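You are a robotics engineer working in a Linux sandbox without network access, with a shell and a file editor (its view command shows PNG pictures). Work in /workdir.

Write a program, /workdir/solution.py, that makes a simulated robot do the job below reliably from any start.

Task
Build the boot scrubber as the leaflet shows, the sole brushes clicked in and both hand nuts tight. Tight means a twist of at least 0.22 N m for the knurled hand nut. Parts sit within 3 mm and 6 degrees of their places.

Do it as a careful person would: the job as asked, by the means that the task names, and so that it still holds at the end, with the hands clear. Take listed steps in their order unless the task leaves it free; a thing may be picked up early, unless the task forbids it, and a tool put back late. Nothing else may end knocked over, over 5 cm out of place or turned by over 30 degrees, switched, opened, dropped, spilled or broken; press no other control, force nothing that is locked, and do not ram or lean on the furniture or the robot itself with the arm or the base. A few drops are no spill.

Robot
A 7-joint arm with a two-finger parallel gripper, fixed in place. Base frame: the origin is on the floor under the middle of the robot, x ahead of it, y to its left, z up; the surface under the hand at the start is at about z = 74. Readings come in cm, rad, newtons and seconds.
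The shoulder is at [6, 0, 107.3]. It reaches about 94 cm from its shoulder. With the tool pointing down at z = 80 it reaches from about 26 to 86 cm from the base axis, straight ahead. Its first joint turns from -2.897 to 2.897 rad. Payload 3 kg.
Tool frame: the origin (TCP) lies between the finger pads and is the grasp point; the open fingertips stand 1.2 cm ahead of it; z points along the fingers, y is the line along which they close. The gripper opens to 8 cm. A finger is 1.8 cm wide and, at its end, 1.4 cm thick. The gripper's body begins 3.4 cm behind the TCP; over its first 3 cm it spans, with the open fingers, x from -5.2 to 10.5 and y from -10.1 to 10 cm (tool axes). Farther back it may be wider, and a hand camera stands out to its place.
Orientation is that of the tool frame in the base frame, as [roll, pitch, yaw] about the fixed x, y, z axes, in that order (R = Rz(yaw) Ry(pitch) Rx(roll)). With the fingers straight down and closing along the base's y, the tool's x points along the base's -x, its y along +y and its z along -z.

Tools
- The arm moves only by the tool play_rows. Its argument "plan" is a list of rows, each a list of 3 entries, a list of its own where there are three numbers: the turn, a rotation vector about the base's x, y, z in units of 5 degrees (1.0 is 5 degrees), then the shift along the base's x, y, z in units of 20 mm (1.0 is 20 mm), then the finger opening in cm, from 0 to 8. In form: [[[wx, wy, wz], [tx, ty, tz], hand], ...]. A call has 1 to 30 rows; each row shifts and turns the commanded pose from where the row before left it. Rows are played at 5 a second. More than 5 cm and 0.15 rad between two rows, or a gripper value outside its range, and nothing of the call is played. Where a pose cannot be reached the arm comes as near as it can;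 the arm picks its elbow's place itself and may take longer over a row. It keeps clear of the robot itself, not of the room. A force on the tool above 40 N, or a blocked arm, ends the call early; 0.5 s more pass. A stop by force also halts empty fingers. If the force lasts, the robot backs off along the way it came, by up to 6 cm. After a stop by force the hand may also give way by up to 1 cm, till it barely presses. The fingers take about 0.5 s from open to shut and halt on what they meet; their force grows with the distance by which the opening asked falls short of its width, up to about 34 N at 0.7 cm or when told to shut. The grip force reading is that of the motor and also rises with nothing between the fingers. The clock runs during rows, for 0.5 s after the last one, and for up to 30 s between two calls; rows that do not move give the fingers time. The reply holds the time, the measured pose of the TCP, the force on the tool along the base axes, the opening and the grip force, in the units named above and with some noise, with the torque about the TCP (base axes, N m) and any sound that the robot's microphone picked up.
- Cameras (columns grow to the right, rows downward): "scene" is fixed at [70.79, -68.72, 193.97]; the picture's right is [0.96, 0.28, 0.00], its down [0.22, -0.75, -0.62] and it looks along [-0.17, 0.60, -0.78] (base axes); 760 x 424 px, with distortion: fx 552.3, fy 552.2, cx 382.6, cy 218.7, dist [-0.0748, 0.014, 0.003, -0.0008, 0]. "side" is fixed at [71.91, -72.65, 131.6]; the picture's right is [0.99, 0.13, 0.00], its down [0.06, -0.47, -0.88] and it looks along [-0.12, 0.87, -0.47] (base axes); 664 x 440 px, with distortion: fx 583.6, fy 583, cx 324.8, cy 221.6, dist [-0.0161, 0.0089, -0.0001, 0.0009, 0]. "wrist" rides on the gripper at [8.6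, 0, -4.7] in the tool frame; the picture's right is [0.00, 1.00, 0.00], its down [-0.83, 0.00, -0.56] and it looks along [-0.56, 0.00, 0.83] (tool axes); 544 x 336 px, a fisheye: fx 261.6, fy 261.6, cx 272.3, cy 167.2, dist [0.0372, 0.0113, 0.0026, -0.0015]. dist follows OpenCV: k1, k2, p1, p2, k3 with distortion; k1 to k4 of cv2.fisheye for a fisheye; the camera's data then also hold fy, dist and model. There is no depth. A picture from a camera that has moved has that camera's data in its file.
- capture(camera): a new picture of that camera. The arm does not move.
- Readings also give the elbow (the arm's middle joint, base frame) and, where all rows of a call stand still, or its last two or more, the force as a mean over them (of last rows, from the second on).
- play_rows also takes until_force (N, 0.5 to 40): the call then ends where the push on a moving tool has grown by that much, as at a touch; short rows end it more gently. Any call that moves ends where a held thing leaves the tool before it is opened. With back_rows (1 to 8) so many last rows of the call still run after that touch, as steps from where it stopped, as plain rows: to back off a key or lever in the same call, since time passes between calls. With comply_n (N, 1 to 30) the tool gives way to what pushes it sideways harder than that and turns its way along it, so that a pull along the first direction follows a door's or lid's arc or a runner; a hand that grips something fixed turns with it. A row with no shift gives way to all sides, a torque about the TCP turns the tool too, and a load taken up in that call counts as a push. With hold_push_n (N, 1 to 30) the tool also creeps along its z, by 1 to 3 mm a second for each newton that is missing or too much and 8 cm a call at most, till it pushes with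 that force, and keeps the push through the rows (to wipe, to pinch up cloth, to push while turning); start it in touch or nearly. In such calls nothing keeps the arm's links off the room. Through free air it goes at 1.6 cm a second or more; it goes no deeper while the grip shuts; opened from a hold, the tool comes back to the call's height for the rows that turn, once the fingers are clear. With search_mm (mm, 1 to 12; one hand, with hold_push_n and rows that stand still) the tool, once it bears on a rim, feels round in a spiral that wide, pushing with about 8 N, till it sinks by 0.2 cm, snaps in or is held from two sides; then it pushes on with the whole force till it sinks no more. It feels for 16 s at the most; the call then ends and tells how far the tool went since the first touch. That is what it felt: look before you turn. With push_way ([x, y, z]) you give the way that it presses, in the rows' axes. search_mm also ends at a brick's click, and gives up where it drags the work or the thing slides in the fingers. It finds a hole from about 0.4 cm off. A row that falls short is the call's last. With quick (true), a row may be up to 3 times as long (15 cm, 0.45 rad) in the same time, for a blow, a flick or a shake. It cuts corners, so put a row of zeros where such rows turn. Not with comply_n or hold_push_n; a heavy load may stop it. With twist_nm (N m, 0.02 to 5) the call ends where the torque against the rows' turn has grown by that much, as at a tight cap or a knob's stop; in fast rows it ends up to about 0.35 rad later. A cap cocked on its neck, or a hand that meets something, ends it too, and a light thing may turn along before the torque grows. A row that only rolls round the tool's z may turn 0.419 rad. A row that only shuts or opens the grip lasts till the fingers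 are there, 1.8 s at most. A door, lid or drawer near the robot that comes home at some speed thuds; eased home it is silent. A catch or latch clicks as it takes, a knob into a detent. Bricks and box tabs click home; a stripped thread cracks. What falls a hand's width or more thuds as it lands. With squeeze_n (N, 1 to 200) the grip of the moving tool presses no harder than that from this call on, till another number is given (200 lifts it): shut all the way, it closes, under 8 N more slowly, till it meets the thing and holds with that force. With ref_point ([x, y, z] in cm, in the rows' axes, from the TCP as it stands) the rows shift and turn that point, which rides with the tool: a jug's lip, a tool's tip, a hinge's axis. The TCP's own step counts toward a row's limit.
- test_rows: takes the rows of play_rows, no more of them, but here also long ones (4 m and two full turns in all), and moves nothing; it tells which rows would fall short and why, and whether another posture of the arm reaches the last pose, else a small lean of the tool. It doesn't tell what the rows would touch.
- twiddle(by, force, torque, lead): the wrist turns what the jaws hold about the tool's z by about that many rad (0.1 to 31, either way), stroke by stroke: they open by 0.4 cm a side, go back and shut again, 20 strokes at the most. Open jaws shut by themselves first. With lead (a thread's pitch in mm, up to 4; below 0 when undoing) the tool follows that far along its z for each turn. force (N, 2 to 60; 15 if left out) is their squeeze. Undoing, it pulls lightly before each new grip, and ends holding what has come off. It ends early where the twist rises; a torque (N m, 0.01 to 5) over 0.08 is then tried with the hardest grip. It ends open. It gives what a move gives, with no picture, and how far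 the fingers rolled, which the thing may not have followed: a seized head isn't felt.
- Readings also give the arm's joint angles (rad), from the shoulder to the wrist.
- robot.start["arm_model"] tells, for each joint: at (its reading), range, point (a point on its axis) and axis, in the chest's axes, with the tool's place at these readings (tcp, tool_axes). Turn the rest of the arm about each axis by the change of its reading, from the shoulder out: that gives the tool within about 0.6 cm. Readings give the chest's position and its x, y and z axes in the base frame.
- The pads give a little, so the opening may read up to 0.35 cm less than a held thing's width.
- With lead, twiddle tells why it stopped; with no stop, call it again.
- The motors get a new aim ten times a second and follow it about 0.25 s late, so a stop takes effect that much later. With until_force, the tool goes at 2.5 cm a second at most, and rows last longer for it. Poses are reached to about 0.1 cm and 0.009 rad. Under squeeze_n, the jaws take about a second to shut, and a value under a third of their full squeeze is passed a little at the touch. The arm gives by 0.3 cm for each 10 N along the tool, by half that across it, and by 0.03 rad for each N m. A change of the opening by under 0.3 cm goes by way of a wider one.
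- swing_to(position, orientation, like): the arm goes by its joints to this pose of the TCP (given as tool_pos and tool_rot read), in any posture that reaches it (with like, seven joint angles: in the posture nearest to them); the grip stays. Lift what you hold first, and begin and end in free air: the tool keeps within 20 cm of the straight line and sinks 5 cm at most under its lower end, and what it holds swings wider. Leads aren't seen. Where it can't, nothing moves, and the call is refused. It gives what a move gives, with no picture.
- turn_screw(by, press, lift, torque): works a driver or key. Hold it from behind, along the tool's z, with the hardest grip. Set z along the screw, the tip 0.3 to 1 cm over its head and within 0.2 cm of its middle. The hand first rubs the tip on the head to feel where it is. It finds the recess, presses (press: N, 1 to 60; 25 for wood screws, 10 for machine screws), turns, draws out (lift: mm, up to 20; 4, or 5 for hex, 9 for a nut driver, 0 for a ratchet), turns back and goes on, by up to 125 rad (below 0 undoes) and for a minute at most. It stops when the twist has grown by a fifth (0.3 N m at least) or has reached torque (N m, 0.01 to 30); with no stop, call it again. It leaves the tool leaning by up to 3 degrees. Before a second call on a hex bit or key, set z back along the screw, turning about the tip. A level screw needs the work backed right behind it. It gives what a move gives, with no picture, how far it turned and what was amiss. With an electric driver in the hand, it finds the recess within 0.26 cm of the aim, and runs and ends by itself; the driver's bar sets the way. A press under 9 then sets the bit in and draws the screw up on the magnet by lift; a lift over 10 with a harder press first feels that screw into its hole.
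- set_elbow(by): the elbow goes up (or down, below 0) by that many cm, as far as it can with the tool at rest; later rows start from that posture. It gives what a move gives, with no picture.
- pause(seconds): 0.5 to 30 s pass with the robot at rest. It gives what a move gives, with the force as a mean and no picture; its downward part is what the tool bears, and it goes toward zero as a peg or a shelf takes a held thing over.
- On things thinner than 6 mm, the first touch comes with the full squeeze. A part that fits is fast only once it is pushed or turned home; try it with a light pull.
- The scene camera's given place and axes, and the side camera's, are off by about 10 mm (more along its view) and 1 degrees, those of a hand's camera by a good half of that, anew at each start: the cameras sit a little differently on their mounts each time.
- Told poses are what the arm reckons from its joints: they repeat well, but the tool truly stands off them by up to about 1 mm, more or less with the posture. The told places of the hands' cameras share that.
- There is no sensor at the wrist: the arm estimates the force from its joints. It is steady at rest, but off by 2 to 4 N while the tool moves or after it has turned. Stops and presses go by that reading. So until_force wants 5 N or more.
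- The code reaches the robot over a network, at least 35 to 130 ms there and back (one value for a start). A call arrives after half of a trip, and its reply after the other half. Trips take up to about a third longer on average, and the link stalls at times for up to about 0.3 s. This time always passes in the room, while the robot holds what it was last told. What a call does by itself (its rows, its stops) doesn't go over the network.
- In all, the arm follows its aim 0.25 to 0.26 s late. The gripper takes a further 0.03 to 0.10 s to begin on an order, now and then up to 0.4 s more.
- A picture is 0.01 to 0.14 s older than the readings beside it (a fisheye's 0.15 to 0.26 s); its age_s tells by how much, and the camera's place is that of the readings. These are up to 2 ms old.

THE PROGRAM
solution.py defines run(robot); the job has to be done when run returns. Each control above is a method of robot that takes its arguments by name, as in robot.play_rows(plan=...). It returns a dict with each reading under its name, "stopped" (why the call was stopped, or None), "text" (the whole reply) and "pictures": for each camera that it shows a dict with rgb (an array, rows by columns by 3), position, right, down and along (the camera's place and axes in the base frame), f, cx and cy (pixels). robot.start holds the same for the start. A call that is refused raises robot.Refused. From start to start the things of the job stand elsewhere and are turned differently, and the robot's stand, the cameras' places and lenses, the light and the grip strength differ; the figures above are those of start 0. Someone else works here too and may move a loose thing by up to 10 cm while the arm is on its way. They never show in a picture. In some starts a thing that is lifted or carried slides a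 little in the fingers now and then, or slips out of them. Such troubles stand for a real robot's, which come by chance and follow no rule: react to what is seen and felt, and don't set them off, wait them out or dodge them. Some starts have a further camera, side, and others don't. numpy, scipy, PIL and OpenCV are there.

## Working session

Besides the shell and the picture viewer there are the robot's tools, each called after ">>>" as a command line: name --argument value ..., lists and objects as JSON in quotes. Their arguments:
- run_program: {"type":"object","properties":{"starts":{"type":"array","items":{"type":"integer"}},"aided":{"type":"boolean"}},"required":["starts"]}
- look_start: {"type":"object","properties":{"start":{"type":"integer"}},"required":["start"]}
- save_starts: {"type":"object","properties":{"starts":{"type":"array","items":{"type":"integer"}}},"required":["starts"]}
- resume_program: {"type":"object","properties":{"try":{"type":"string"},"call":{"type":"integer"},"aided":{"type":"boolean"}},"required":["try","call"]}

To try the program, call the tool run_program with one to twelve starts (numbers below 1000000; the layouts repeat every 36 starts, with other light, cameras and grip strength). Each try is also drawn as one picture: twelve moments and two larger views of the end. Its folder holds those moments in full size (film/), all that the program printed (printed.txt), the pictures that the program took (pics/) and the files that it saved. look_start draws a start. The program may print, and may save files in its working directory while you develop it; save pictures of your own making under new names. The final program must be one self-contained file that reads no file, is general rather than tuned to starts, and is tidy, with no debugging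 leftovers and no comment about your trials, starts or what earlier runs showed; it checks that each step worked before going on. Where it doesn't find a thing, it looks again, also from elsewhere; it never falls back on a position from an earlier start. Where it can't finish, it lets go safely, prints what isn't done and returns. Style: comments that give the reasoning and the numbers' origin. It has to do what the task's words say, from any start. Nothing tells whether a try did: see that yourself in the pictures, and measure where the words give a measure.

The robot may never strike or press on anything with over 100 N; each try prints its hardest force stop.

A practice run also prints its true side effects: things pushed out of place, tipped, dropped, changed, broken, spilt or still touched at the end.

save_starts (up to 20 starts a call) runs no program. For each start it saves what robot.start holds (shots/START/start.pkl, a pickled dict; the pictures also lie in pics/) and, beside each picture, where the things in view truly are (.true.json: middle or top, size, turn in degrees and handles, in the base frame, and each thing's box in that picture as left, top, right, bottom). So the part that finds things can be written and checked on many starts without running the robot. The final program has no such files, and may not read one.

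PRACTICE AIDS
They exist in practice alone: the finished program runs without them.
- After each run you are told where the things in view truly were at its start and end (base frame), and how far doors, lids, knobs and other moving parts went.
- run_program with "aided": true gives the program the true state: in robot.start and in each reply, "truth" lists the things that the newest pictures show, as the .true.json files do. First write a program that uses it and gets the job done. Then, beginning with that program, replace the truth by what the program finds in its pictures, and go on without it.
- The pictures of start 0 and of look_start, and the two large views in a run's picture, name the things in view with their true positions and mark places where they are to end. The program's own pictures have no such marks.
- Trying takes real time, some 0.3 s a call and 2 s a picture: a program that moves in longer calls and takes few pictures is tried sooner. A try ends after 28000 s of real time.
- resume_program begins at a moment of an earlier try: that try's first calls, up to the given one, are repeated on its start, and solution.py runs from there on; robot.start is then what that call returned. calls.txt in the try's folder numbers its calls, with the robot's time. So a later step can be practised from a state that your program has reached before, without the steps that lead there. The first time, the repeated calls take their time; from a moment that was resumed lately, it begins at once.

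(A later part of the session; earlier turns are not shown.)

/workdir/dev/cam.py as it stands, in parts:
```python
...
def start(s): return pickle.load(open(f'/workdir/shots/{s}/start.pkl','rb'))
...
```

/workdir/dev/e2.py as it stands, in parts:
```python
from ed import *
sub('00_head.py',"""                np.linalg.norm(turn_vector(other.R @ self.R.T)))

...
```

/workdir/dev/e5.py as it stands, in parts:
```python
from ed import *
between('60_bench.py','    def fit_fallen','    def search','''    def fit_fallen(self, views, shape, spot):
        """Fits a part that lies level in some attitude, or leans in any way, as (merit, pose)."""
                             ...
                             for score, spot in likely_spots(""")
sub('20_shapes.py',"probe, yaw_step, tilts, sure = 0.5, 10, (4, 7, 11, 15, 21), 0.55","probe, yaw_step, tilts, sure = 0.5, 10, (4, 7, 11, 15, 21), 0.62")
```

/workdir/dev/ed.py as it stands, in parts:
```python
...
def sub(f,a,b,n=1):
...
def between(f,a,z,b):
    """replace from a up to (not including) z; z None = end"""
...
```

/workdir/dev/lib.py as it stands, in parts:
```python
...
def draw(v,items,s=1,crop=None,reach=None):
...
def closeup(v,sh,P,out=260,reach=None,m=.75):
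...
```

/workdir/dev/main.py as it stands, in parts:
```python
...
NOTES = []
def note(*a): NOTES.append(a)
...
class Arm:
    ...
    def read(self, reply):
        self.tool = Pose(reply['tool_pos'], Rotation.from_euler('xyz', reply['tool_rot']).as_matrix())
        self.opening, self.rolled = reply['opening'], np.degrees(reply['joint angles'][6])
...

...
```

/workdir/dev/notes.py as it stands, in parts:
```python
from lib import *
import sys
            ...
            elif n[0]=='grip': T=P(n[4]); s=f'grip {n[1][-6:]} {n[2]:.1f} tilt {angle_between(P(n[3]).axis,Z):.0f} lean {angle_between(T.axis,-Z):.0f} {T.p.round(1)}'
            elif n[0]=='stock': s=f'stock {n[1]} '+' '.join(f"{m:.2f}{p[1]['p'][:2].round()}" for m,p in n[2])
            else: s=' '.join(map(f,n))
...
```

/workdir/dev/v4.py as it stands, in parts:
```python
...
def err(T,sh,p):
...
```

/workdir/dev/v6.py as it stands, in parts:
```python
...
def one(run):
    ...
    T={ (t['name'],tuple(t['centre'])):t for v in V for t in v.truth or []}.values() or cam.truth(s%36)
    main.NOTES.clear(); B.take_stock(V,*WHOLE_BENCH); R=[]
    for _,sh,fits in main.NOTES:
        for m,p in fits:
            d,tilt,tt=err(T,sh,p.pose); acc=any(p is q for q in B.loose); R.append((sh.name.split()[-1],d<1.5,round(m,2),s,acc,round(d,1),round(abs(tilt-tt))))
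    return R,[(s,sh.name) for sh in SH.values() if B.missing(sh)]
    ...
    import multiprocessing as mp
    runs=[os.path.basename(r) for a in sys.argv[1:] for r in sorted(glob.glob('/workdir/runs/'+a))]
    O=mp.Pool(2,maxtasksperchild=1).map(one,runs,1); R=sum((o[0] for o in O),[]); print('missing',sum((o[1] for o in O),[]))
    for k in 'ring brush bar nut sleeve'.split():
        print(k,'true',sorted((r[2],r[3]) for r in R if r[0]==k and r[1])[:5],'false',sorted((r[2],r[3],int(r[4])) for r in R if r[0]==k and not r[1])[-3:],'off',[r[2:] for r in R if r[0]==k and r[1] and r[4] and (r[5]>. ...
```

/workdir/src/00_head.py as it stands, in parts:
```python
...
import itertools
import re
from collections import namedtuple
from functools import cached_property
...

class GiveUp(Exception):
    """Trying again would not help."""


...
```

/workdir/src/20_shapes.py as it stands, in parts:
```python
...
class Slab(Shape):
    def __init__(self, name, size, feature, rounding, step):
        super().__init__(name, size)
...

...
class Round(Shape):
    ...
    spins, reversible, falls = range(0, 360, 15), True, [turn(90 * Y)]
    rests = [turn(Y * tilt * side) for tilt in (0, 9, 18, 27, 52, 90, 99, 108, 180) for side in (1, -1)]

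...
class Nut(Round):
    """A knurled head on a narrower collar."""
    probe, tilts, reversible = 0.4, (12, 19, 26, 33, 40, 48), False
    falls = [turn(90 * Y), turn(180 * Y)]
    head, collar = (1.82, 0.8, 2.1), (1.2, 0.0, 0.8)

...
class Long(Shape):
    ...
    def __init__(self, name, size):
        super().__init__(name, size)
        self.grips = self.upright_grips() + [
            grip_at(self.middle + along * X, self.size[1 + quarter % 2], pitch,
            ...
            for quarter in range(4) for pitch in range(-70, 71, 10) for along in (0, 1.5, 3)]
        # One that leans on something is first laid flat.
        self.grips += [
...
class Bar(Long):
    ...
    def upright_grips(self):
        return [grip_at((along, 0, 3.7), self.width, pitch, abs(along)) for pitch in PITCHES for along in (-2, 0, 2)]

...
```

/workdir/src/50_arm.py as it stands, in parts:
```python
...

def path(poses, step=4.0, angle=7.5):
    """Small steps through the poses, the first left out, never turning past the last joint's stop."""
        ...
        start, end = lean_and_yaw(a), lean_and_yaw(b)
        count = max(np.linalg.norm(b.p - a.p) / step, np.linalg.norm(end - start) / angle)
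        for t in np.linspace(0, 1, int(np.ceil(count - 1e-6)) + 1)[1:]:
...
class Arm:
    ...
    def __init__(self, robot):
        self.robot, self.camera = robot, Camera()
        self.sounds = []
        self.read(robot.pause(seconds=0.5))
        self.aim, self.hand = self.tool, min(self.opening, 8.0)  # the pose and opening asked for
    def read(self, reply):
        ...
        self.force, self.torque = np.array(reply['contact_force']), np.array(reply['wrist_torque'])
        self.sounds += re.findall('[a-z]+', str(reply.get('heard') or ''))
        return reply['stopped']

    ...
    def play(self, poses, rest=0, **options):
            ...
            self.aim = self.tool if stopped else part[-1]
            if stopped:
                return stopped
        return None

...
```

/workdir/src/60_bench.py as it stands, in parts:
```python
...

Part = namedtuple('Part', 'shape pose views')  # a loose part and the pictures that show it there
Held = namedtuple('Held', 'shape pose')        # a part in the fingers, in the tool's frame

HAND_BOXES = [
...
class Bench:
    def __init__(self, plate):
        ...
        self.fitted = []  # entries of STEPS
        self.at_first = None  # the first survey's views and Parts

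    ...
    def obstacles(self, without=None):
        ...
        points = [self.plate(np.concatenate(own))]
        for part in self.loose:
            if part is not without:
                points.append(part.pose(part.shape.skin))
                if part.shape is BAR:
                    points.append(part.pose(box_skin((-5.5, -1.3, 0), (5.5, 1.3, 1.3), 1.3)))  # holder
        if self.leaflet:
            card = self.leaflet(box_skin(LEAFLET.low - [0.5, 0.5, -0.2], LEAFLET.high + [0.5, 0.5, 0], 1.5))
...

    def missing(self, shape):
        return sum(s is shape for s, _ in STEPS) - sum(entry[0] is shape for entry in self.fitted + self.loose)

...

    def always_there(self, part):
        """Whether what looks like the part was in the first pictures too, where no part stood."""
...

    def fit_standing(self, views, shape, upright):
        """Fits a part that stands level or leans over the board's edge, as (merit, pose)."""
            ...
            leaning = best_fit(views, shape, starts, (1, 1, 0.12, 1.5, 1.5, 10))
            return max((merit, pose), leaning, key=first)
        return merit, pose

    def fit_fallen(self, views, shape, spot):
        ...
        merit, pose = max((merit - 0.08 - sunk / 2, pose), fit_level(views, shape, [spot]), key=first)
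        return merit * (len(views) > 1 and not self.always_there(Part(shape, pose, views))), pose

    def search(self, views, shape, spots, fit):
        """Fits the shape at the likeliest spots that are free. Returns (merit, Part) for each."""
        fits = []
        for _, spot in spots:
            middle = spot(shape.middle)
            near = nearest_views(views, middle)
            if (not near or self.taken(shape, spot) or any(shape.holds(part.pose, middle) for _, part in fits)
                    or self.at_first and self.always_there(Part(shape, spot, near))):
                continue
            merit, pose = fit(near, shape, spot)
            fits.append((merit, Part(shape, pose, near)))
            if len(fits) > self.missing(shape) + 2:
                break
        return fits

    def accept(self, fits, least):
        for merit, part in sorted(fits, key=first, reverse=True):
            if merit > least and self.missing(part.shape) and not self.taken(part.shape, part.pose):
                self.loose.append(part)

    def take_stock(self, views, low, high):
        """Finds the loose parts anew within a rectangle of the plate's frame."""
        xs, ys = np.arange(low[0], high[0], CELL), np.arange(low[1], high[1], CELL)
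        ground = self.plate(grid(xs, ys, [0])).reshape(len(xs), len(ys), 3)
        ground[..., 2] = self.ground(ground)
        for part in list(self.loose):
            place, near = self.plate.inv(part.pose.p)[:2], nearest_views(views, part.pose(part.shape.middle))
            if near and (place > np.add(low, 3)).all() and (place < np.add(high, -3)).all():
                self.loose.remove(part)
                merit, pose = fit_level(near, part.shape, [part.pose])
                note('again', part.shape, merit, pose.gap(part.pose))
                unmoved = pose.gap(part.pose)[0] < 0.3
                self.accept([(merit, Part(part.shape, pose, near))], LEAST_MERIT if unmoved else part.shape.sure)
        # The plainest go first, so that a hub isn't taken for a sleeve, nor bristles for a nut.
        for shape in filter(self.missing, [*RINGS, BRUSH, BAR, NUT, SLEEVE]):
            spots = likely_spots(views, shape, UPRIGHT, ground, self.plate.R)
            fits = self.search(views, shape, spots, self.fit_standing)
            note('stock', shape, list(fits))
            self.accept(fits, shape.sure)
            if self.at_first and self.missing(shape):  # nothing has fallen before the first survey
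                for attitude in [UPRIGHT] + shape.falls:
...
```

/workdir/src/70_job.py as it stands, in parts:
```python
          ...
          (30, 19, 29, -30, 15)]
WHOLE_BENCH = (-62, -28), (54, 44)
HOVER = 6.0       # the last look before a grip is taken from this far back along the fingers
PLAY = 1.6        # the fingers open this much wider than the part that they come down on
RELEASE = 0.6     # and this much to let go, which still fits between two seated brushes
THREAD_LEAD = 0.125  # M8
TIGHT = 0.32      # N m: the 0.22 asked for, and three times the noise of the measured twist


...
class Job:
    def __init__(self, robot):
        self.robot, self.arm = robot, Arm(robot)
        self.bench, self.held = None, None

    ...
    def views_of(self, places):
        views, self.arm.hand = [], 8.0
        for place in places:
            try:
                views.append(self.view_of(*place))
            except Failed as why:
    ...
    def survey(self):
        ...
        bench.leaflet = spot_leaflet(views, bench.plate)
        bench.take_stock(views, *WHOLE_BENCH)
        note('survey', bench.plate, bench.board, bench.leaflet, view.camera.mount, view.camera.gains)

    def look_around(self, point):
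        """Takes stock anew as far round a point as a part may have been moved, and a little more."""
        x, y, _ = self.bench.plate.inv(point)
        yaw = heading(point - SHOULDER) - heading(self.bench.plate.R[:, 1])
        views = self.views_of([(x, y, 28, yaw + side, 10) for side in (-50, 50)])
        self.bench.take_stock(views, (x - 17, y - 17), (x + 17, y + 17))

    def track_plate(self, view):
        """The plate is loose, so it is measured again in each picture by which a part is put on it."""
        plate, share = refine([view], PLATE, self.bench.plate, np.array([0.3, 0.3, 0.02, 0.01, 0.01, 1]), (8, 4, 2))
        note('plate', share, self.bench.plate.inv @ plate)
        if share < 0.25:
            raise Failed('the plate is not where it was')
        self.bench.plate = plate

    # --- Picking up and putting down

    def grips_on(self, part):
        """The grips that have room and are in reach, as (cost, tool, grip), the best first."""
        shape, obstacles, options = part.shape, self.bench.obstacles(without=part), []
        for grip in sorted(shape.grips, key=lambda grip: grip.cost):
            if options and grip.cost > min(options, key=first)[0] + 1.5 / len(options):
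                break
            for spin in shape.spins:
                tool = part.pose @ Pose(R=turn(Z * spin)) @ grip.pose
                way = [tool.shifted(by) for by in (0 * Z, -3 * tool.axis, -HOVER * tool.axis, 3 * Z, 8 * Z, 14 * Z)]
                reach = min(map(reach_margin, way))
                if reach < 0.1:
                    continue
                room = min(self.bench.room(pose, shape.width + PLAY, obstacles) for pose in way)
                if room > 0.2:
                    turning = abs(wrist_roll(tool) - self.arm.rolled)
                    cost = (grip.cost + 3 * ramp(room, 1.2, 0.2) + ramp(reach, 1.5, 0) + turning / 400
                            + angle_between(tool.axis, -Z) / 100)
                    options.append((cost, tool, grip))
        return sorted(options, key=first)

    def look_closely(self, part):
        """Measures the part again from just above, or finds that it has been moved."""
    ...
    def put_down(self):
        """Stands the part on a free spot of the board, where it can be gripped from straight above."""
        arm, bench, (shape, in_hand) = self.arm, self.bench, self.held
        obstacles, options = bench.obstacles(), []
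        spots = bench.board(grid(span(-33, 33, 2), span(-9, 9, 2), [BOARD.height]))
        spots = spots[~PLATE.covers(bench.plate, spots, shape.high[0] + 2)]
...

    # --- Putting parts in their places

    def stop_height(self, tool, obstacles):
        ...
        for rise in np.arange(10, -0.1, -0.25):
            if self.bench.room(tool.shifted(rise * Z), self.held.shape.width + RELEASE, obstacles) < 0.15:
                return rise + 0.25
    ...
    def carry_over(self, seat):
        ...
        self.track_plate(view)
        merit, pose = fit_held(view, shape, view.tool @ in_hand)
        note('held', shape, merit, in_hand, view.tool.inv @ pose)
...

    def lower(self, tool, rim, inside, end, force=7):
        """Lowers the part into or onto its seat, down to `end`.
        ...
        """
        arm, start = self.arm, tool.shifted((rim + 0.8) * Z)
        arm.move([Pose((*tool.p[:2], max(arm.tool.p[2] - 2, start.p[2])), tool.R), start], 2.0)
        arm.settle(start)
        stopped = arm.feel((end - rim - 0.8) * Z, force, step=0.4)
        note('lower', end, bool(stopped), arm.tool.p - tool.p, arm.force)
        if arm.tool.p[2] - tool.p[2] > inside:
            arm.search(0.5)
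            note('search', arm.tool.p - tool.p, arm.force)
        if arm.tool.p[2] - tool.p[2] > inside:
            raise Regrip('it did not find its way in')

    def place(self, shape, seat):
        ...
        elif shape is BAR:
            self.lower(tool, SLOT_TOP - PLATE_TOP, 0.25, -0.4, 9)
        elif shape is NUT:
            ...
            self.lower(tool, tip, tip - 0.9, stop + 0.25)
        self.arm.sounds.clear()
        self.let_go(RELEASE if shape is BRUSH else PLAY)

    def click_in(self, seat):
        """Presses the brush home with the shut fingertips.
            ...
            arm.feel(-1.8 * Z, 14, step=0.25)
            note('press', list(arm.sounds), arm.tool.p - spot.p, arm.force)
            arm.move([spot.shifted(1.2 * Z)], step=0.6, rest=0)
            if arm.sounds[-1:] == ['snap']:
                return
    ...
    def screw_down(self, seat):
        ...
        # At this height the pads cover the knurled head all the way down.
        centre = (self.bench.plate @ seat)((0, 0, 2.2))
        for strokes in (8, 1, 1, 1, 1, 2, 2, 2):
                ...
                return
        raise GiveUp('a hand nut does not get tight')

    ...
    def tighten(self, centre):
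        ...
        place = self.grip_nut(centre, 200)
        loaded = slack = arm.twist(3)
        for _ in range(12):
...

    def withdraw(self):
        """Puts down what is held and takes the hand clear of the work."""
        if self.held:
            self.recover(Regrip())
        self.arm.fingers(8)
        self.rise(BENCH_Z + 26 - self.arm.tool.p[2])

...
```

View /workdir/view/a.png

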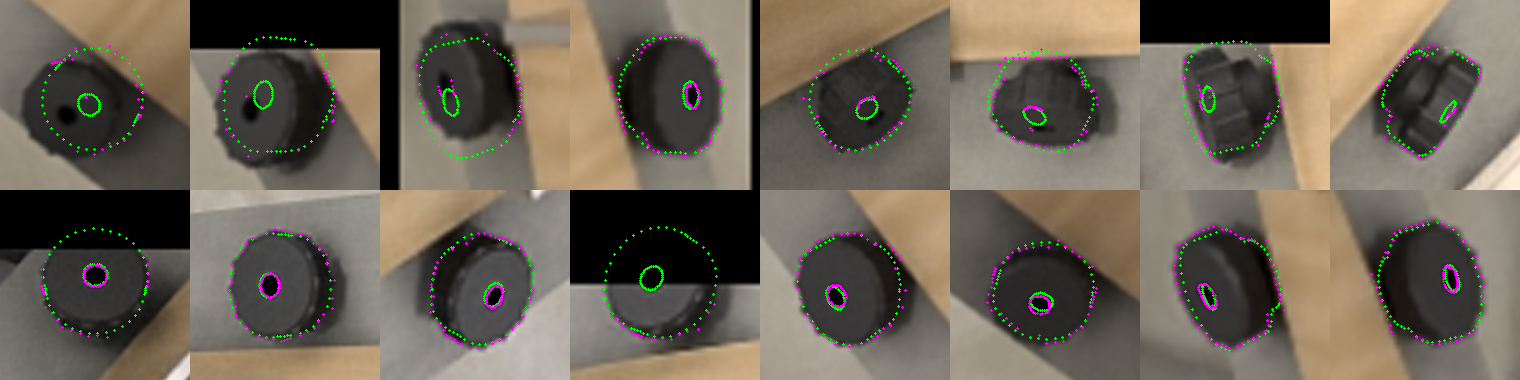

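```bash
cd /workdir/dev && cat > v8.py <<'E'
from notes import *
for run in [os.path.basename(r) for a in sys.argv[1:] for r in sorted(glob.glob('/workdir/runs/'+a))]:
    N=notes(run); s=np.sort([n[1] for i,n in N if n[0]=='plate']); L=log(run); out=[]
    prev=None
    for i,(n,k,d) in enumerate(L):
        T=d.get('truth')
        if not T or 'tool_pos' not in d: continue
        if prev and n!='capture' and len(T)==len(prev[0]):
            for a,b in zip(prev[0],T):
                m=np.linalg.norm(np.subtract(a['centre'],b['centre']))
                if a['name']==b['name'] and m>1 and np.linalg.norm(np.subtract(a['centre'],prev[1]))>7: out.append((i,a['name'][-6:],round(m,1)))
        prev=(T,d['tool_pos'])
    print(run,s[:3],np.median(s).round(2) if len(s) else '',out[:4])
E
python v8.py '013*' '014*'
```

```text
013_start12 [0.4  0.47 0.48] 0.51 []
013_start15 [0.48 0.48 0.49] 0.59 [(200, 'e ring', 7.8)]
013_start23 [0.54 0.58 0.63] 0.58 []
013_start27 [0.51 0.58 0.6 ] 0.67 []
013_start3 [0.35 0.55 0.55] 0.63 [(472, 'nd nut', 3.9)]
013_start9 [0.54 0.59 0.65] 0.62 []
014_start36 [0.37 0.49 0.49] 0.59 []
014_start45 [0.51 0.53 0.55] 0.55 [(126, ' brush', 5.5)]
014_start46 [0.54 0.54 0.57] 0.57 []
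014_start47 [0.49 0.52 0.52] 0.52 []
014_start48 [0.4  0.41 0.48] 0.56 []
014_start59 [0.54 0.55 0.64] 0.55 []
014_start60 [0.34 0.44 0.44] 0.6 []
014_start61 [0.51 0.52 0.52] 0.53 []
014_start63 [0.36 0.48 0.48] 0.61 []
014_start69 [0.4  0.46 0.47] 0.59 []
```

```bash
cd /workdir/dev && cat > e6.py <<'E'
from ed import *
# shapes
sub('20_shapes.py',"""    probe, tilts, reversible = 0.4, (12, 19, 26, 33, 40, 48), False
    falls = [turn(90 * Y), turn(180 * Y)]
""","""    probe, tilts, reversible, sure = 0.4, (12, 19, 26, 33, 40), False, 0.8
    falls = [turn(48 * Y), turn(90 * Y), turn(180 * Y)]  # on both rims, on the head's rim, on its top
""")
sub('20_shapes.py',"(0, 9, 18, 27, 52, 90, 99, 108, 180)","(0, 9, 18, 27, 48, 90, 97, 103, 108, 180)")
between('20_shapes.py',"        self.grips = self.upright_grips() + [","        # One that leans on something","""        # At these pitches and places the hand clears the ground both before and after the turn.
        self.grips = self.upright_grips() + [
            grip_at(self.middle + along * X, self.size[1 + quarter % 2], pitch, 8,
                    rest=turn(90 * quarter * Z) @ ON_END)
            for quarter in range(4) for pitch, along in ((70, 0), (70, 1.5), (-40, 2), (-50, 3))]
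""")
sub('20_shapes.py',"for pitch in PITCHES for along in (-2, 0, 2)]","for pitch in PITCHES for along in (-3, 0, 3)]")
sub('20_shapes.py',"""    def __init__(self, name, size, feature, rounding, step):""","""    probe = 0.7

    def __init__(self, name, size, feature, rounding, step):""")
# arm
sub('50_arm.py',"""def path(poses, step=4.0, angle=7.5):""","""def path(poses, step=4.0):""")
sub('50_arm.py',"""        count = max(np.linalg.norm(b.p""","""        # A row may turn 8.6 degrees; the more the tool leans, the more lean and yaw add up.
        angle = 8 / (1 + max(np.hypot(*start[:2]), np.hypot(*end[:2])) / 200)
        count = max(np.linalg.norm(b.p""")
sub('50_arm.py',"        self.sounds = []\n","        self.clicks = 0  # brushes heard to snap in, less those heard to pop out\n")
sub('50_arm.py',"""        self.sounds += re.findall('[a-z]+', str(reply.get('heard') or ''))
""","""        heard = str(reply.get('heard'))
        self.clicks += heard.count('snap') - heard.count('pop')
""")
sub('00_head.py',"import re\n","")
sub('50_arm.py',"""            if stopped:
                return stopped
""","""            if stopped and 'left the tool' in stopped and self.hand == 0:
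                raise Dropped('it slipped out of the fingers')
            if stopped:
                return stopped
""")
sub('00_head.py','class GiveUp','''class Dropped(Failed):
    """The part has left the fingers."""


class GiveUp''')
# bench
sub('60_bench.py',"""Part = namedtuple('Part', 'shape pose views')  # a loose part and the pictures that show it there
Held = namedtuple('Held', 'shape pose')        # a part in the fingers, in the tool's frame
""","""Part = namedtuple('Part', 'merit shape pose views')  # a loose part and the pictures that show it
Held = namedtuple('Held', 'shape pose width')        # a part in the fingers, in the tool's frame
""")
sub('60_bench.py',"""        return sum(s is shape for s, _ in STEPS) - sum(entry[0] is shape for entry in self.fitted + self.loose)""",
"""        return sum(other is shape for other, _ in STEPS[len(self.fitted):]) - len(self.stock(shape))""")
sub('60_bench.py',"    def missing(","""    def stock(self, shape):
        return [part for part in self.loose if part.shape is shape]

    def missing(""")
sub('60_bench.py',"""        for part in self.loose:
            if part is not without:
                points.append(part.pose(part.shape.skin))
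                if part.shape is BAR:
                    points.append(part.pose(box_skin((-5.5, -1.3, 0), (5.5, 1.3, 1.3), 1.3)))  # holder
""","""        points += [part.pose(part.shape.skin) for part in self.loose if part is not without]
        points += [part.pose(box_skin((x - 0.7, -1.3, 0), (x + 0.7, 1.3, 1.3), 0.7))  # the bar's two forks
                   for part in self.first_parts if part.shape is BAR for x in (-4.5, 4.5)]
""")
sub('60_bench.py',"self.at_first = None  # the first survey's views and Parts","self.first_views, self.first_parts = [], []  # from before anything was touched")
between('60_bench.py','    def always_there','    def fit_standing','''    def always_there(self, views, shape, pose):
        """Whether what looks like the part was there already when all such parts were elsewhere."""
        middle = pose(shape.middle)
        all_found = sum(part.shape is shape for part in self.first_parts) == sum(s is shape for s, _ in STEPS)
        if not all_found or any(part.shape.holds(part.pose, middle, 1.5) for part in self.first_parts):
            return False
        before = contrast(nearest_views(self.first_views, middle), shape, pose, grid(*[(-0.3, 0, 0.3)] * 3))
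        return before.max() > 0.6 * contrast(views, shape, pose)[0]

''')
sub('60_bench.py',"self.always_there(Part(shape, pose, views))","self.always_there(views, shape, pose)")
sub('60_bench.py',"""            return max((merit, pose), leaning, key=first)
""","""            if leaning[0] > merit + 0.03:
                return leaning
""")
between('60_bench.py','    def search(',None,'''    def search(self, views, shape, spots, fit):
        """Fits the shape at the likeliest spots that are free. Returns a Part for each."""
        found = []
        for _, spot in sorted(spots, key=first, reverse=True):
            middle = spot(shape.middle)
            near = nearest_views(views, middle)
            tried = any(shape.holds(part.pose, middle) for part in found)
            if near and not (tried or self.taken(shape, spot) or self.always_there(near, shape, spot)):
                merit, pose = fit(near, shape, spot)
                found.append(Part(merit, shape, pose, near))
            if len(found) > self.missing(shape) + 2:
                break
        return found

    def accept(self, parts, least):
        for part in sorted(parts, key=first, reverse=True):
            if part.merit > least and self.missing(part.shape) and not self.taken(part.shape, part.pose):
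                self.loose.append(part)

    def take_stock(self, views, low, high, doubt):
        """Finds the loose parts anew within a rectangle of the plate's frame.

        Each is sought where it was, then upright anywhere, then toppled, till a fit is sure.
        Failing that, the best fit is taken if its merit falls short by less than `doubt`.
        """
        xs, ys = np.arange(low[0], high[0], CELL), np.arange(low[1], high[1], CELL)
        ground = self.plate(grid(xs, ys, [0])).reshape(len(xs), len(ys), 3)
        ground[..., 2] = self.ground(ground)
        # The plainest go first, so that a hub isn't taken for a sleeve, nor bristles for a nut.
        found = {shape: [] for shape in [*RINGS, BRUSH, BAR, NUT, SLEEVE]}
        for part in list(self.loose):
            shape, place = part.shape, self.plate.inv(part.pose.p)[:2]
            near = nearest_views(views, part.pose(shape.middle))
            if len(near) > 1 and (place > np.add(low, 3)).all() and (place < np.add(high, -3)).all():
                self.loose.remove(part)
                merit, pose = fit_level(near, shape, [part.pose])
                note('again', shape, merit, pose.gap(part.pose))
                unmoved = pose.gap(part.pose)[0] < 0.3 and LEAST_MERIT < merit < part.merit
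                found[shape].append(part if unmoved else Part(merit, shape, pose, near))
                self.accept(found[shape], shape.sure)
        for shape in filter(self.missing, found):
            spots = likely_spots(views, shape, UPRIGHT, ground, self.plate.R)
            found[shape] += self.search(views, shape, spots, self.fit_standing)
            self.accept(found[shape], shape.sure)
            if self.missing(shape):
                for attitude in [UPRIGHT] + shape.falls:
                    # It may lie on the ground, which is likeliest, lean on something, or be on the brushes.
                    spots = [(score - lift / 40, spot) for lift in (0, 1.8, BRUSH.height)
                             for score, spot in likely_spots(views, shape, attitude, ground + lift * Z, self.plate.R)]
                    found[shape] += self.search(views, shape, spots, self.fit_fallen)
                self.accept(found[shape], shape.sure - doubt)
            note('stock', shape, found[shape])


''')
# job
J='70_job.py'
sub(J,"""WHOLE_BENCH = (-62, -28), (54, 44)
""","""FRINGE = [(44, 20, 30, 10, 10), (44, -12, 28, -10, 15), (18, -16, 26, -40, 25), (-18, -16, 26, 40, 25),
          (-46, -12, 28, 10, 15), (-46, 20, 30, -10, 10), (-16, 22, 30, -20, 10), (18, 22, 30, 20, 10)]
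WHOLE_BENCH = (-62, -28), (54, 44)
MOST_LEAN = 76    # of the tool; only a toppled part needs so much
""")
sub(J,"TIGHT = 0.32      # N m: the 0.22 asked for, and three times the noise of the measured twist\n","""TIGHT = 0.22      # N m, as the task says
SURELY = 0.1      # N m: three times the noise of a measured twist
""")
sub(J,"self.bench, self.held = None, None","self.bench, self.held, self.picked_at = None, None, None")
between(J,"        bench.take_stock(views, *WHOLE_BENCH)\n        note('survey'","    # --- Putting parts in their places",'''        note('survey', bench.plate, bench.board, bench.leaflet, view.camera.mount, view.camera.gains)
        self.look_everywhere(views)
        bench.first_views, bench.first_parts = views, list(bench.loose)

    def look_everywhere(self, views):
        """Takes stock of the whole bench, and goes closer to whatever is in doubt."""
        self.bench.take_stock(views, *WHOLE_BENCH, doubt=0.25)
        for part in list(self.bench.loose):
            if part.merit < part.shape.sure and part in self.bench.loose:
                self.look_around(part.pose.p)

    def look_around(self, point):
        """Takes stock anew as far round a point as a part may have been moved, and a little more."""
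        x, y, _ = self.bench.plate.inv(point)
        yaw = heading(point - SHOULDER) - heading(self.bench.plate.R[:, 1])
        views = self.views_of([(x, y, 28, yaw + side, pitch) for side, pitch in ((-60, 10), (0, 24), (60, 10))])
        if views:
            self.bench.take_stock(views, (x - 17, y - 17), (x + 17, y + 17), doubt=0.15)

    def track_plate(self, view):
        """The plate is loose, so it is measured again in each picture by which a part is put on it."""
        plate, share = refine([view], PLATE, self.bench.plate, (0.3, 0.3, 0.02, 0.01, 0.01, 1), (8, 4, 2))
        elsewhere = contrast([view], PLATE, plate, grid(span(-10, 10, 1), span(-10, 10, 1), [0])).max()
        note('plate', share, self.bench.plate.inv @ plate, elsewhere - contrast([view], PLATE, plate)[0])
        if share > 0.25 and elsewhere < contrast([view], PLATE, plate)[0] + 0.15:
            self.bench.plate = plate
            return
        view = self.view_of(*OVERVIEW)
        plate = spot_plate(view) or plate
        plate.p[2] = self.bench.plate.p[2]
        self.bench.plate = refine([view], PLATE, plate, (2, 2, 0.02, 0.01, 0.01, 5), (14, 7, 3, 2))[0]
        raise Failed('the plate was not where it had been')

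    # --- Picking up and putting down

    def grips_on(self, part):
        """The grips that have room and are in reach, as (cost, tool, grip), the best first."""
        shape, obstacles, options = part.shape, self.bench.obstacles(without=part), []
        poses, skin = shape.alike(part.pose), part.pose(shape.skin)
        for grip, pose in itertools.product(sorted(shape.grips, key=lambda grip: grip.cost), poses):
            if options and grip.cost > min(options, key=first)[0] + 1.5 / len(options):
                break
            tool = pose @ grip.pose
            lean = angle_between(tool.axis, -Z)
            if lean > MOST_LEAN or abs(tool.R[2, 1]) > 0.55:  # rolled so far, the palm is on the ground
                continue
            if not grip.final:
                tool = self.bench.off_the_ground(tool, grip.width + PLAY)
            way = [tool.shifted(by) for by in (0 * Z, -3 * tool.axis, -HOVER * tool.axis, 3 * Z, 8 * Z, 14 * Z)]
            if self.bench.room(tool, grip.width + PLAY, obstacles) < 0.2 or box_distance(tool.inv(skin), HAND_BOXES) < 0:
                continue
            reach = min(map(reach_margin, way))
            room = reach > 0.1 and min(self.bench.room(step, grip.width + PLAY, obstacles) for step in way)
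            if room > 0.2:
                cost = (grip.cost + 3 * ramp(room, 1.2, 0.2) + ramp(reach, 1.5, 0) + lean / 100
                        + abs(wrist_roll(tool) - self.arm.rolled) / 400)
                options.append((cost, tool, grip._replace(pose=pose.inv @ tool)))
        return sorted(options, key=first)

    def look_closely(self, part):
        """Measures the part again from just above, or finds that it has been moved."""
        view, shape = self.arm.look(), part.shape
        self.bench.loose.remove(part)
        merit, pose = fit_level([view], shape, [part.pose])
        note('close', shape, merit, part.pose, pose)
        if merit < LEAST_MERIT or pose.gap(part.pose)[0] > 0.5:
            raise Failed('it is not where it was seen')
        views, starts = [view] + part.views, [pose]
        if shape is NUT:  # from afar its two sides look much the same
            starts.append(pose @ about(shape.middle, 180 * X))
        tilt = 0.3 + min(angle_between(axis, Z) for axis in [*pose.R.T, *-pose.R.T]) / 5
        leeway = 0.1, 0.1, tilt / 20, tilt, tilt, 2
        merit, pose = best_fit(views, shape, starts, leeway, (4, 2), Pose(pose.p))
        self.bench.loose.append(Part(merit, shape, pose, views))
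        return self.bench.loose[-1]

    def choose(self, shape):
        """Goes above the part that is best taken next, looking for it first if need be."""
        bench = self.bench
        for places in (None, SURVEY, FRINGE):
            if places:
                self.look_everywhere(self.views_of(places))
            elif bench.missing(shape):
                continue
            # One that has fallen on the plate may be in the way, so it goes first.
            options = [(cost - 30 * PLATE.covers(bench.plate, part.pose.p, -2), tool, grip, part)
                       for part in bench.stock(shape) for cost, tool, grip in self.grips_on(part)]
            if options:
                options.sort(key=first)
                self.arm.hand = float(min(options[0][2].width + PLAY, 8))
                return options[self.go_to_any([approach(option[1]) for option in options])][3]
        raise GiveUp(f'the fingers cannot get at a {shape.name}' if bench.stock(shape)
                     else f'a {shape.name} is nowhere to be seen')

    def fetch(self, shape):
        arm, part = self.arm, self.choose(shape)
        self.picked_at = part.pose.p
        part = self.look_closely(part)
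        options = sorted(self.grips_on(part), key=lambda option: option[0] + option[1].gap(arm.tool)[1] / 10)
        if not options:
            raise Failed('the fingers cannot get at it')
        index = 0
        if options[0][1].gap(arm.tool)[1] > 12:
            index = self.go_to_any([approach(tool) for _, tool, _ in options])
        cost, tool, grip = options[index]
        note('grip', shape, cost, part.pose, tool)
        arm.hand = float(grip.width + PLAY)
        arm.move([tool.shifted(-4 * tool.axis)], step=1.5, rest=0)
        stopped = arm.feel(4 * tool.axis, 8)
        if arm.tool.gap(tool)[0] > 0.4:
            raise Failed(f'the fingers did not get down beside it ({stopped})')
        arm.fingers(0)
        # Bristles are narrower than their block; a part that is taken askew is wider at first.
        if not -min(0.8, grip.width / 2) < arm.opening - grip.width < (0.45 if grip.final else 1.3):
            raise Failed(f'the fingers closed to {arm.opening:.1f} cm')
        self.bench.loose.remove(part)
        in_hand = Pose(grip.pose.p, grip.squared).inv.shifted(arm.tool.inv(tool.p) * [1, 0, 1])
        self.held = Held(shape, in_hand, grip.width)
        self.rise(5)
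        if not grip.final:
            raise Regrip('it could not be gripped as its place needs')

    def free_spots(self, radius):
        """Spots of the board with room around them, where the arm reaches well, the best first."""
        bench = self.bench
        spots = bench.board(grid(span(-33, 33, 2), span(-9, 9, 2), [BOARD.height]))
        spots = spots[~PLATE.covers(bench.plate, spots, radius + 2)]
        gaps = np.linalg.norm(spots[:, None, :2] - bench.obstacles()[::3, :2], axis=2).min(1) - radius
        awkward = np.maximum(abs(np.linalg.norm((spots - SHOULDER)[:, :2], axis=1) - 52) - 10, 0) / 5
        costs = (4 * ramp(gaps, 4, 0) + ramp(gaps, 10, 4) + awkward
                 + np.linalg.norm(spots - self.arm.tool.p, axis=1) / 50)
        chosen = []
        for spot in spots[np.argsort(costs)]:
            if len(chosen) < 6 and all(np.linalg.norm(spot - other) > 3 for other in chosen):
                chosen.append(spot)
        return chosen

    def put_down(self):
        """Stands the part on a free spot, as near to upright as the hand can turn it."""
        arm, bench, (shape, in_hand, width) = self.arm, self.bench, self.held
        obstacles, spots, options = bench.obstacles(), self.free_spots(shape.high[0]), []
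        for rank, rest in enumerate(shape.rests):
            if len(options) > 12 or angle_between(rest @ in_hand.inv.axis, -Z) > MOST_LEAN:
                continue
            for (order, spot), spin in itertools.product(enumerate(spots), range(0, 360, 20)):
                pose = bench.resting(shape, Pose(spot, turn(Z * spin) @ rest) @ Pose(-shape.middle))
                tool = pose @ in_hand.inv
                way = [tool.shifted(by) for by in (0 * Z, 4 * Z, 9 * Z, -3 * tool.axis)]
                if all(bench.room(step, width + PLAY, obstacles, self.held) > 0.2 and reach_margin(step) > 1
                       for step in way):
                    options.append((rank + order / 5 + tool.gap(arm.tool)[1] / 200, tool, pose))
        options.sort(key=first)
        _, tool, pose = options[self.go_to_any([[tool.shifted(3 * Z), tool] for _, tool, _ in options])]
        note('down', shape, pose, tool)
        arm.feel(-3.5 * Z, 5, step=0.3)
        self.let_go(PLAY)
        bench.loose.append(Part(0.0, shape, pose, []))
        self.picked_at = pose.p
        arm.move([arm.tool.shifted(0.3 * Z - 4 * tool.axis)], step=1.0)
        self.look_around(pose(shape.middle))

    def let_go(self, wider):
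        self.arm.fingers(max(self.arm.opening, self.held.width) + wider)
        self.held = None

''')
sub(J,"self.held.shape.width + RELEASE","self.held.width + RELEASE")
sub(J,"arm, bench, (shape, in_hand) = self.arm, self.bench, self.held\n        obstacles, options = bench.obstacles(), []\n        tip","arm, bench, (shape, in_hand, _) = self.arm, self.bench, self.held\n        obstacles, options = bench.obstacles(), []\n        tip")
sub(J,"""        for spin in shape.spins:
            turned = seat @ Pose(R=turn(Z * spin))
""","""        for turned in shape.alike(seat):
""")
between(J,"        merit, pose = fit_held(","    def lower(",'''        return bench.plate @ turned @ self.measure_held(view).inv

    def measure_held(self, view):
        """The part's pose in the hand. One picture tells little of its height; touch will show that."""
        shape, in_hand, _ = self.held
        if shape is BAR:  # the pads place it better than its mirror faces can be seen
            return in_hand
        expected = view.tool @ in_hand
        merit, pose = fit_held(view, shape, expected)
        note('held', shape, merit, in_hand, view.tool.inv @ pose)
        if merit < 0.35:
            better, turned = fit_slid(view, shape, expected)
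            if better > merit + 0.15:
                self.held = self.held._replace(pose=view.tool.inv @ turned)
                raise Regrip('it has turned in the fingers')
        return view.tool.inv @ expected.shifted((pose.p - expected.p) * [1, 1, 0] * (merit > 0.25))

''')
sub(J,"arm, start = self.arm, tool.shifted((rim + 0.8) * Z)","arm, start = self.arm, tool.shifted((rim + SLIDE) * Z)")
sub(J,"arm.feel((end - rim - 0.8) * Z, force, step=0.4)","arm.feel((end - rim - SLIDE) * Z, force, step=0.4)")
sub(J,"THREAD_LEAD = ","SLIDE = 2.8       # a part may hang this much lower than it was gripped and still be held\nTHREAD_LEAD = ")
sub(J,"""        if arm.tool.p[2] - tool.p[2] > inside:
            arm.search(0.5)
            note('search', arm.tool.p - tool.p, arm.force)
        if arm.tool.p[2] - tool.p[2] > inside:
""","""
        def entered():
            return arm.tool.p[2] - tool.p[2] < inside or self.clicked()

        if not entered():
            arm.search(0.5)
            note('search', arm.tool.p - tool.p, arm.force)
        if not entered():
""")
sub(J,"self.lower(tool, SLOT_TOP - PLATE_TOP, 0.25, -0.4, 9)","self.lower(tool, SLOT_TOP - PLATE_TOP, 1.3, -0.4, 9)")
sub(J,"        self.arm.sounds.clear()\n","")
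sub(J,"    def click_in(",'''    def clicked(self):
        """Whether one more brush has been heard to snap in than is on the list of those fitted."""
        return self.arm.clicks > len(self.bench.fitted)

    def click_in(''')
sub(J,"list(arm.sounds)","arm.clicks")
sub(J,"if arm.sounds[-1:] == ['snap']:","if self.clicked():")
between(J,"        centre = (self.bench.plate @ seat)((0, 0, 2.2))","        raise GiveUp('a hand nut does not","""        centre, excess = (self.bench.plate @ seat)((0, 0, 2.2)), 0.0
        for strokes in (8, 1, 1, 1, 1, 1, 2, 2, 2, 2):
            for _ in range(strokes):
                centre = self.stroke(centre)
            # A weak grip slips not far above the mark, so that it takes several readings to be sure.
            excess += max(self.tighten(centre) - TIGHT, 0)
            if excess > SURELY:
                return
""")
between(J,"        loaded = slack = arm.twist(3)","    def withdraw(",'''        loaded = least = arm.twist(2)
        for _ in range(16):
            arm.roll(place, 4)
            loaded = arm.twist(4 if arm.torque[2] - least > TIGHT + SURELY else 1)
            least = min(least, loaded)
            if loaded - least > TIGHT + 2 * SURELY:
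                break
        arm.fingers(NUT.width + PLAY)
        twist = loaded - arm.twist(4)
        note('tighten', loaded - least, twist)
        return twist

    def sits(self, shape, seat):
        """Draws the hand back and looks whether the part is in its place, if need be from more sides.

        A part on a post can only be there or not. The bar could stick halfway, so its height is
        always measured, for which it takes views from the sides.
        """
        pose = self.bench.plate @ seat
        self.rise(max(3, self.bench.plate.p[2] + POST_TOP + 4 - self.arm.tool.p[2]))
        for sides in [(), (0,), (-50, 50)][2 * (shape is BAR):]:
            views = self.views_of([(*seat.p[:2], 28, side, 10) for side in sides]) or [self.arm.look()]
            leeway, within = ((0.2, 0.2, 0.5, 0, 3, 1), 0.5) if shape is BAR else ((0.1, 0.1, 0.5, 0, 0, 0), 0.9)
            merit, seen = best_fit(views, shape, [pose], leeway, (6, 4, 2))
            note('check', shape, pose, merit, seen.p - pose.p, seen.gap(pose)[1])
            if merit > 0.33 and seen.gap(pose)[0] < within and seen.gap(pose)[1] < 4:
                return True
        return False

    def fit(self, shape, seat):
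        """Carries out one step of the leaflet, starting over from wherever a trouble leaves things."""
        trouble = None
        for _ in range(12):  # to right a toppled part takes two rounds, and it may slip again
            try:
                if not (trouble and self.recover(trouble, shape, seat)):
                    if not self.held:
                        self.fetch(shape)
                    self.place(shape, seat)
                if shape is NUT:
                    self.screw_down(seat)
                if shape is BRUSH:
                    self.click_in(seat)
                elif not self.sits(shape, seat):
                    raise Failed('it is not to be seen in its place')
                self.bench.fitted.append((shape, seat))
                return
            except Failed as why:
                print(f'Trouble with a {shape.name}: {why}.')
                note('trouble', shape, str(why))
                trouble = why
        raise GiveUp(f'a {shape.name} could not be fitted')

    def free_hand(self, trouble=None):
        """Lifts the hand above the posts, with the part if it still has it."""
        arm = self.arm
        if isinstance(trouble, Dropped) or self.held and arm.opening < self.held.width / 3:
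            self.held = None
        if not self.held and arm.hand < arm.opening:
            arm.fingers(arm.opening + RELEASE)
        self.rise(self.bench.plate.p[2] + POST_TOP + 5 - arm.tool.p[2])

    def recover(self, trouble, shape, seat):
        """Finds out how things are after a trouble. Returns whether the part is in its place."""
        bench, place = self.bench, self.arm.tool.p
        self.free_hand(trouble)
        if self.held:
            if isinstance(trouble, Regrip):
                self.put_down()
            return False
        if bench.missing(shape) and PLATE.covers(bench.plate, place, 12):
            if self.clicked() if shape is BRUSH else self.sits(shape, seat):
                return True
        if isinstance(trouble, Dropped):  # the hand goes on for a bit before it notices
            back = (self.picked_at - place) * [1, 1, 0]
            place = place + unit(back) * min(np.linalg.norm(back), 8)
        self.look_around(place)
        return False

''')
sub(J,"""        if self.held:
            self.recover(Regrip())
        self.arm.fingers(8)
""","""        if self.bench:
            self.free_hand()
        if self.held:
            self.put_down()
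""")
sub(J,"""        views, self.arm.hand = [], 8.0
        for place in places:
            try:
""","""        views = []
        for place in places:
            self.arm.hand = 8.0  # open fingers hide the least
            try:
""")
E
python e6.py; sed -i 's/^from lib import \*/from lib import *\nimport re/' notes.py; python - <<'E'
s=open('/workdir/dev/notes.py').read()
s=s.replace("""f"{m:.2f}{p[1]['p'][:2].round()}" for m,p in n[2])""","""f"{p[0]:.2f}{p[2]['p'][:2].round()}t{angle_between(P(p[2]).axis,Z):.0f}" for p in sorted(n[2],key=first)[::-1][:4])""")
s=s.replace("            elif n[0]=='stock'","            elif n[0]=='down': s=f'down {n[1][-6:]} tilt {angle_between(P(n[2]).axis,Z):.0f} lean {angle_between(P(n[3]).axis,-Z):.0f} {P(n[3]).p.round(1)}'\n            elif n[0]=='stock'")
open('/workdir/dev/notes.py','w').write(s)
s=open('/workdir/dev/v6.py').read()
s=s.replace("B.take_stock(V,*WHOLE_BENCH)","B.take_stock(V,*WHOLE_BENCH,.25)").replace("for m,p in fits:\n            d,","for p in fits:\n            m=p.merit; d,").replace("r[0]==k and r[1])[:5]","r[0]==k and r[1] and r[4])[:5]")
open('/workdir/dev/v6.py','w').write(s)
E
sh build.sh; export OMP_NUM_THREADS=1; python v6.py '014*' '015*'
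cat > v9.py <<'E'
from notes import *
R=[];M=[]
for run in sys.argv[1:]:
    V,B=loaded(run); plate=B.plate
    for i,n in notes(run):
        if n[0]=='plate':
            plate=plate@P(n[2]); v=[v for v in V if v.i<i][-1]; sh=grid(span(-10,10,1),span(-10,10,1),[0]); c=contrast([v],PLATE,plate,sh); c0=contrast([v],PLATE,plate)[0]
            R.append(c.max()-c0); M.append(c0-c[np.linalg.norm(sh,axis=1)>2].max())
print(np.sort(R)[-5:],np.percentile(M,[0,10,50]))
E
python v9.py 014_start36 014_start60 014_start63 014_start48 014_start69
```

```text
missing []
ring true [(0.78, 47), (0.8, 61), (0.81, 59), (0.84, 60), (0.85, 9)] false [] off [(0.95, 27, True, 0.4, 7)]
brush true [(0.6, 12), (0.64, 3), (0.64, 47), (0.65, 23), (0.65, 45)] false [(0.4, 12, 0), (0.41, 12, 0), (0.43, 48, 0)] off [(0.64, 47, True, 0.4, 7)]
bar true [(0.8, 15), (0.81, 3), (0.81, 47), (0.82, 46), (0.83, 23)] false [(0.4, 60, 0), (0.45, 48, 0), (0.5, 60, 0)] off []
nut true [(0.78, 1), (0.79, 63), (0.8, 60), (0.82, 15), (0.85, 27)] false [(0.58, 60, 0), (0.59, 36, 0), (0.61, 36, 0)] off []
sleeve true [(0.74, 47), (0.77, 15), (0.78, 36), (0.78, 36), (0.78, 69)] false [(0.44, 60, 0), (0.47, 60, 0), (0.61, 60, 1)] off []
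[0.01 0.01 0.03 0.04 0.04] [-0.04  0.04  0.13]
```

```bash
cd /workdir/dev && cat > v7.py <<'E'
from v4 import *
ims=[]
for run in ['014_start60']:
    V,B=loaded(run); a=[i for i,n in notes(run) if n[0]=='survey'][0]; V=[v for v in V if v.i<a]
    T={ (t['name'],tuple(t['centre'])):t for v in V for t in v.truth or []}.values()
    main.NOTES.clear(); B.take_stock(V,*WHOLE_BENCH,.25)
    fits=sorted([n[2] for n in main.NOTES if n[1] is SLEEVE][0],key=first)[::-1]
    for p in fits: print(round(p.merit,2),np.round(err(T,SLEEVE,p.pose),1),B.plate.inv(p.pose.p),len(p.views))
    for p in [fits[1]]+[p for p in fits[1:] if err(T,SLEEVE,p.pose)[0]<2][:1]:
        r=[closeup(v,SLEEVE,p.pose,190,2,1.5) for v in p.views]; ims+=r+[r[0]*0]*(4-len(r))
    for t in T:
        if 'sleeve' in t['name']:
            print(t['centre'],t['tilt'],B.plate.inv(t['centre'])); ims+=[draw(v,[],crop=(np.array(t['centre']),45,190)) for v in nearest_views(V,t['centre'])]
sheet(ims)
E
python v7.py | tail -22
```

```text
0.91 [0.3 0.2 0. ] [23.   11.18 -0.02] 4
0.61 [ 2.1 29.4 28. ] [ 38.1  -11.74   1.78] 3
0.53 [ 0.5 25.2 28. ] [ 39.11 -11.93  -0.25] 4
0.47 [72.5 75.2  0. ] [-49.28  15.6    0.18] 2
0.44 [76.3 85.2  0. ] [-51.92  14.8    2.94] 2
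0.41 [73.2 90.   0. ] [-49.6   15.23   0.69] 2
0.4 [49.8  0.   0. ] [-19.1  -14.81   3.82] 3
0.38 [ 0.7 28.1 28. ] [ 39.15 -11.93  -0.55] 4
0.3 [76.9  0.1  0. ] [-51.97  26.87  -0.58] 2
0.24 [4. 0. 0.] [22.82  9.77  3.78] 4
0.18 [42.9 90.  28. ] [ -1.75 -25.3    0.69] 4
0.11 [12.  0. 28.] [48.88 -4.52 -0.61] 3
0.11 [56.2  0.   0. ] [-23.55 -20.    -0.58] 3
[78.3, 16.1, 75.6] 0 [23.26 11.05  1.05]
[73.5, -12.0, 75.5] 28 [ 39.7  -12.24   0.94]
```

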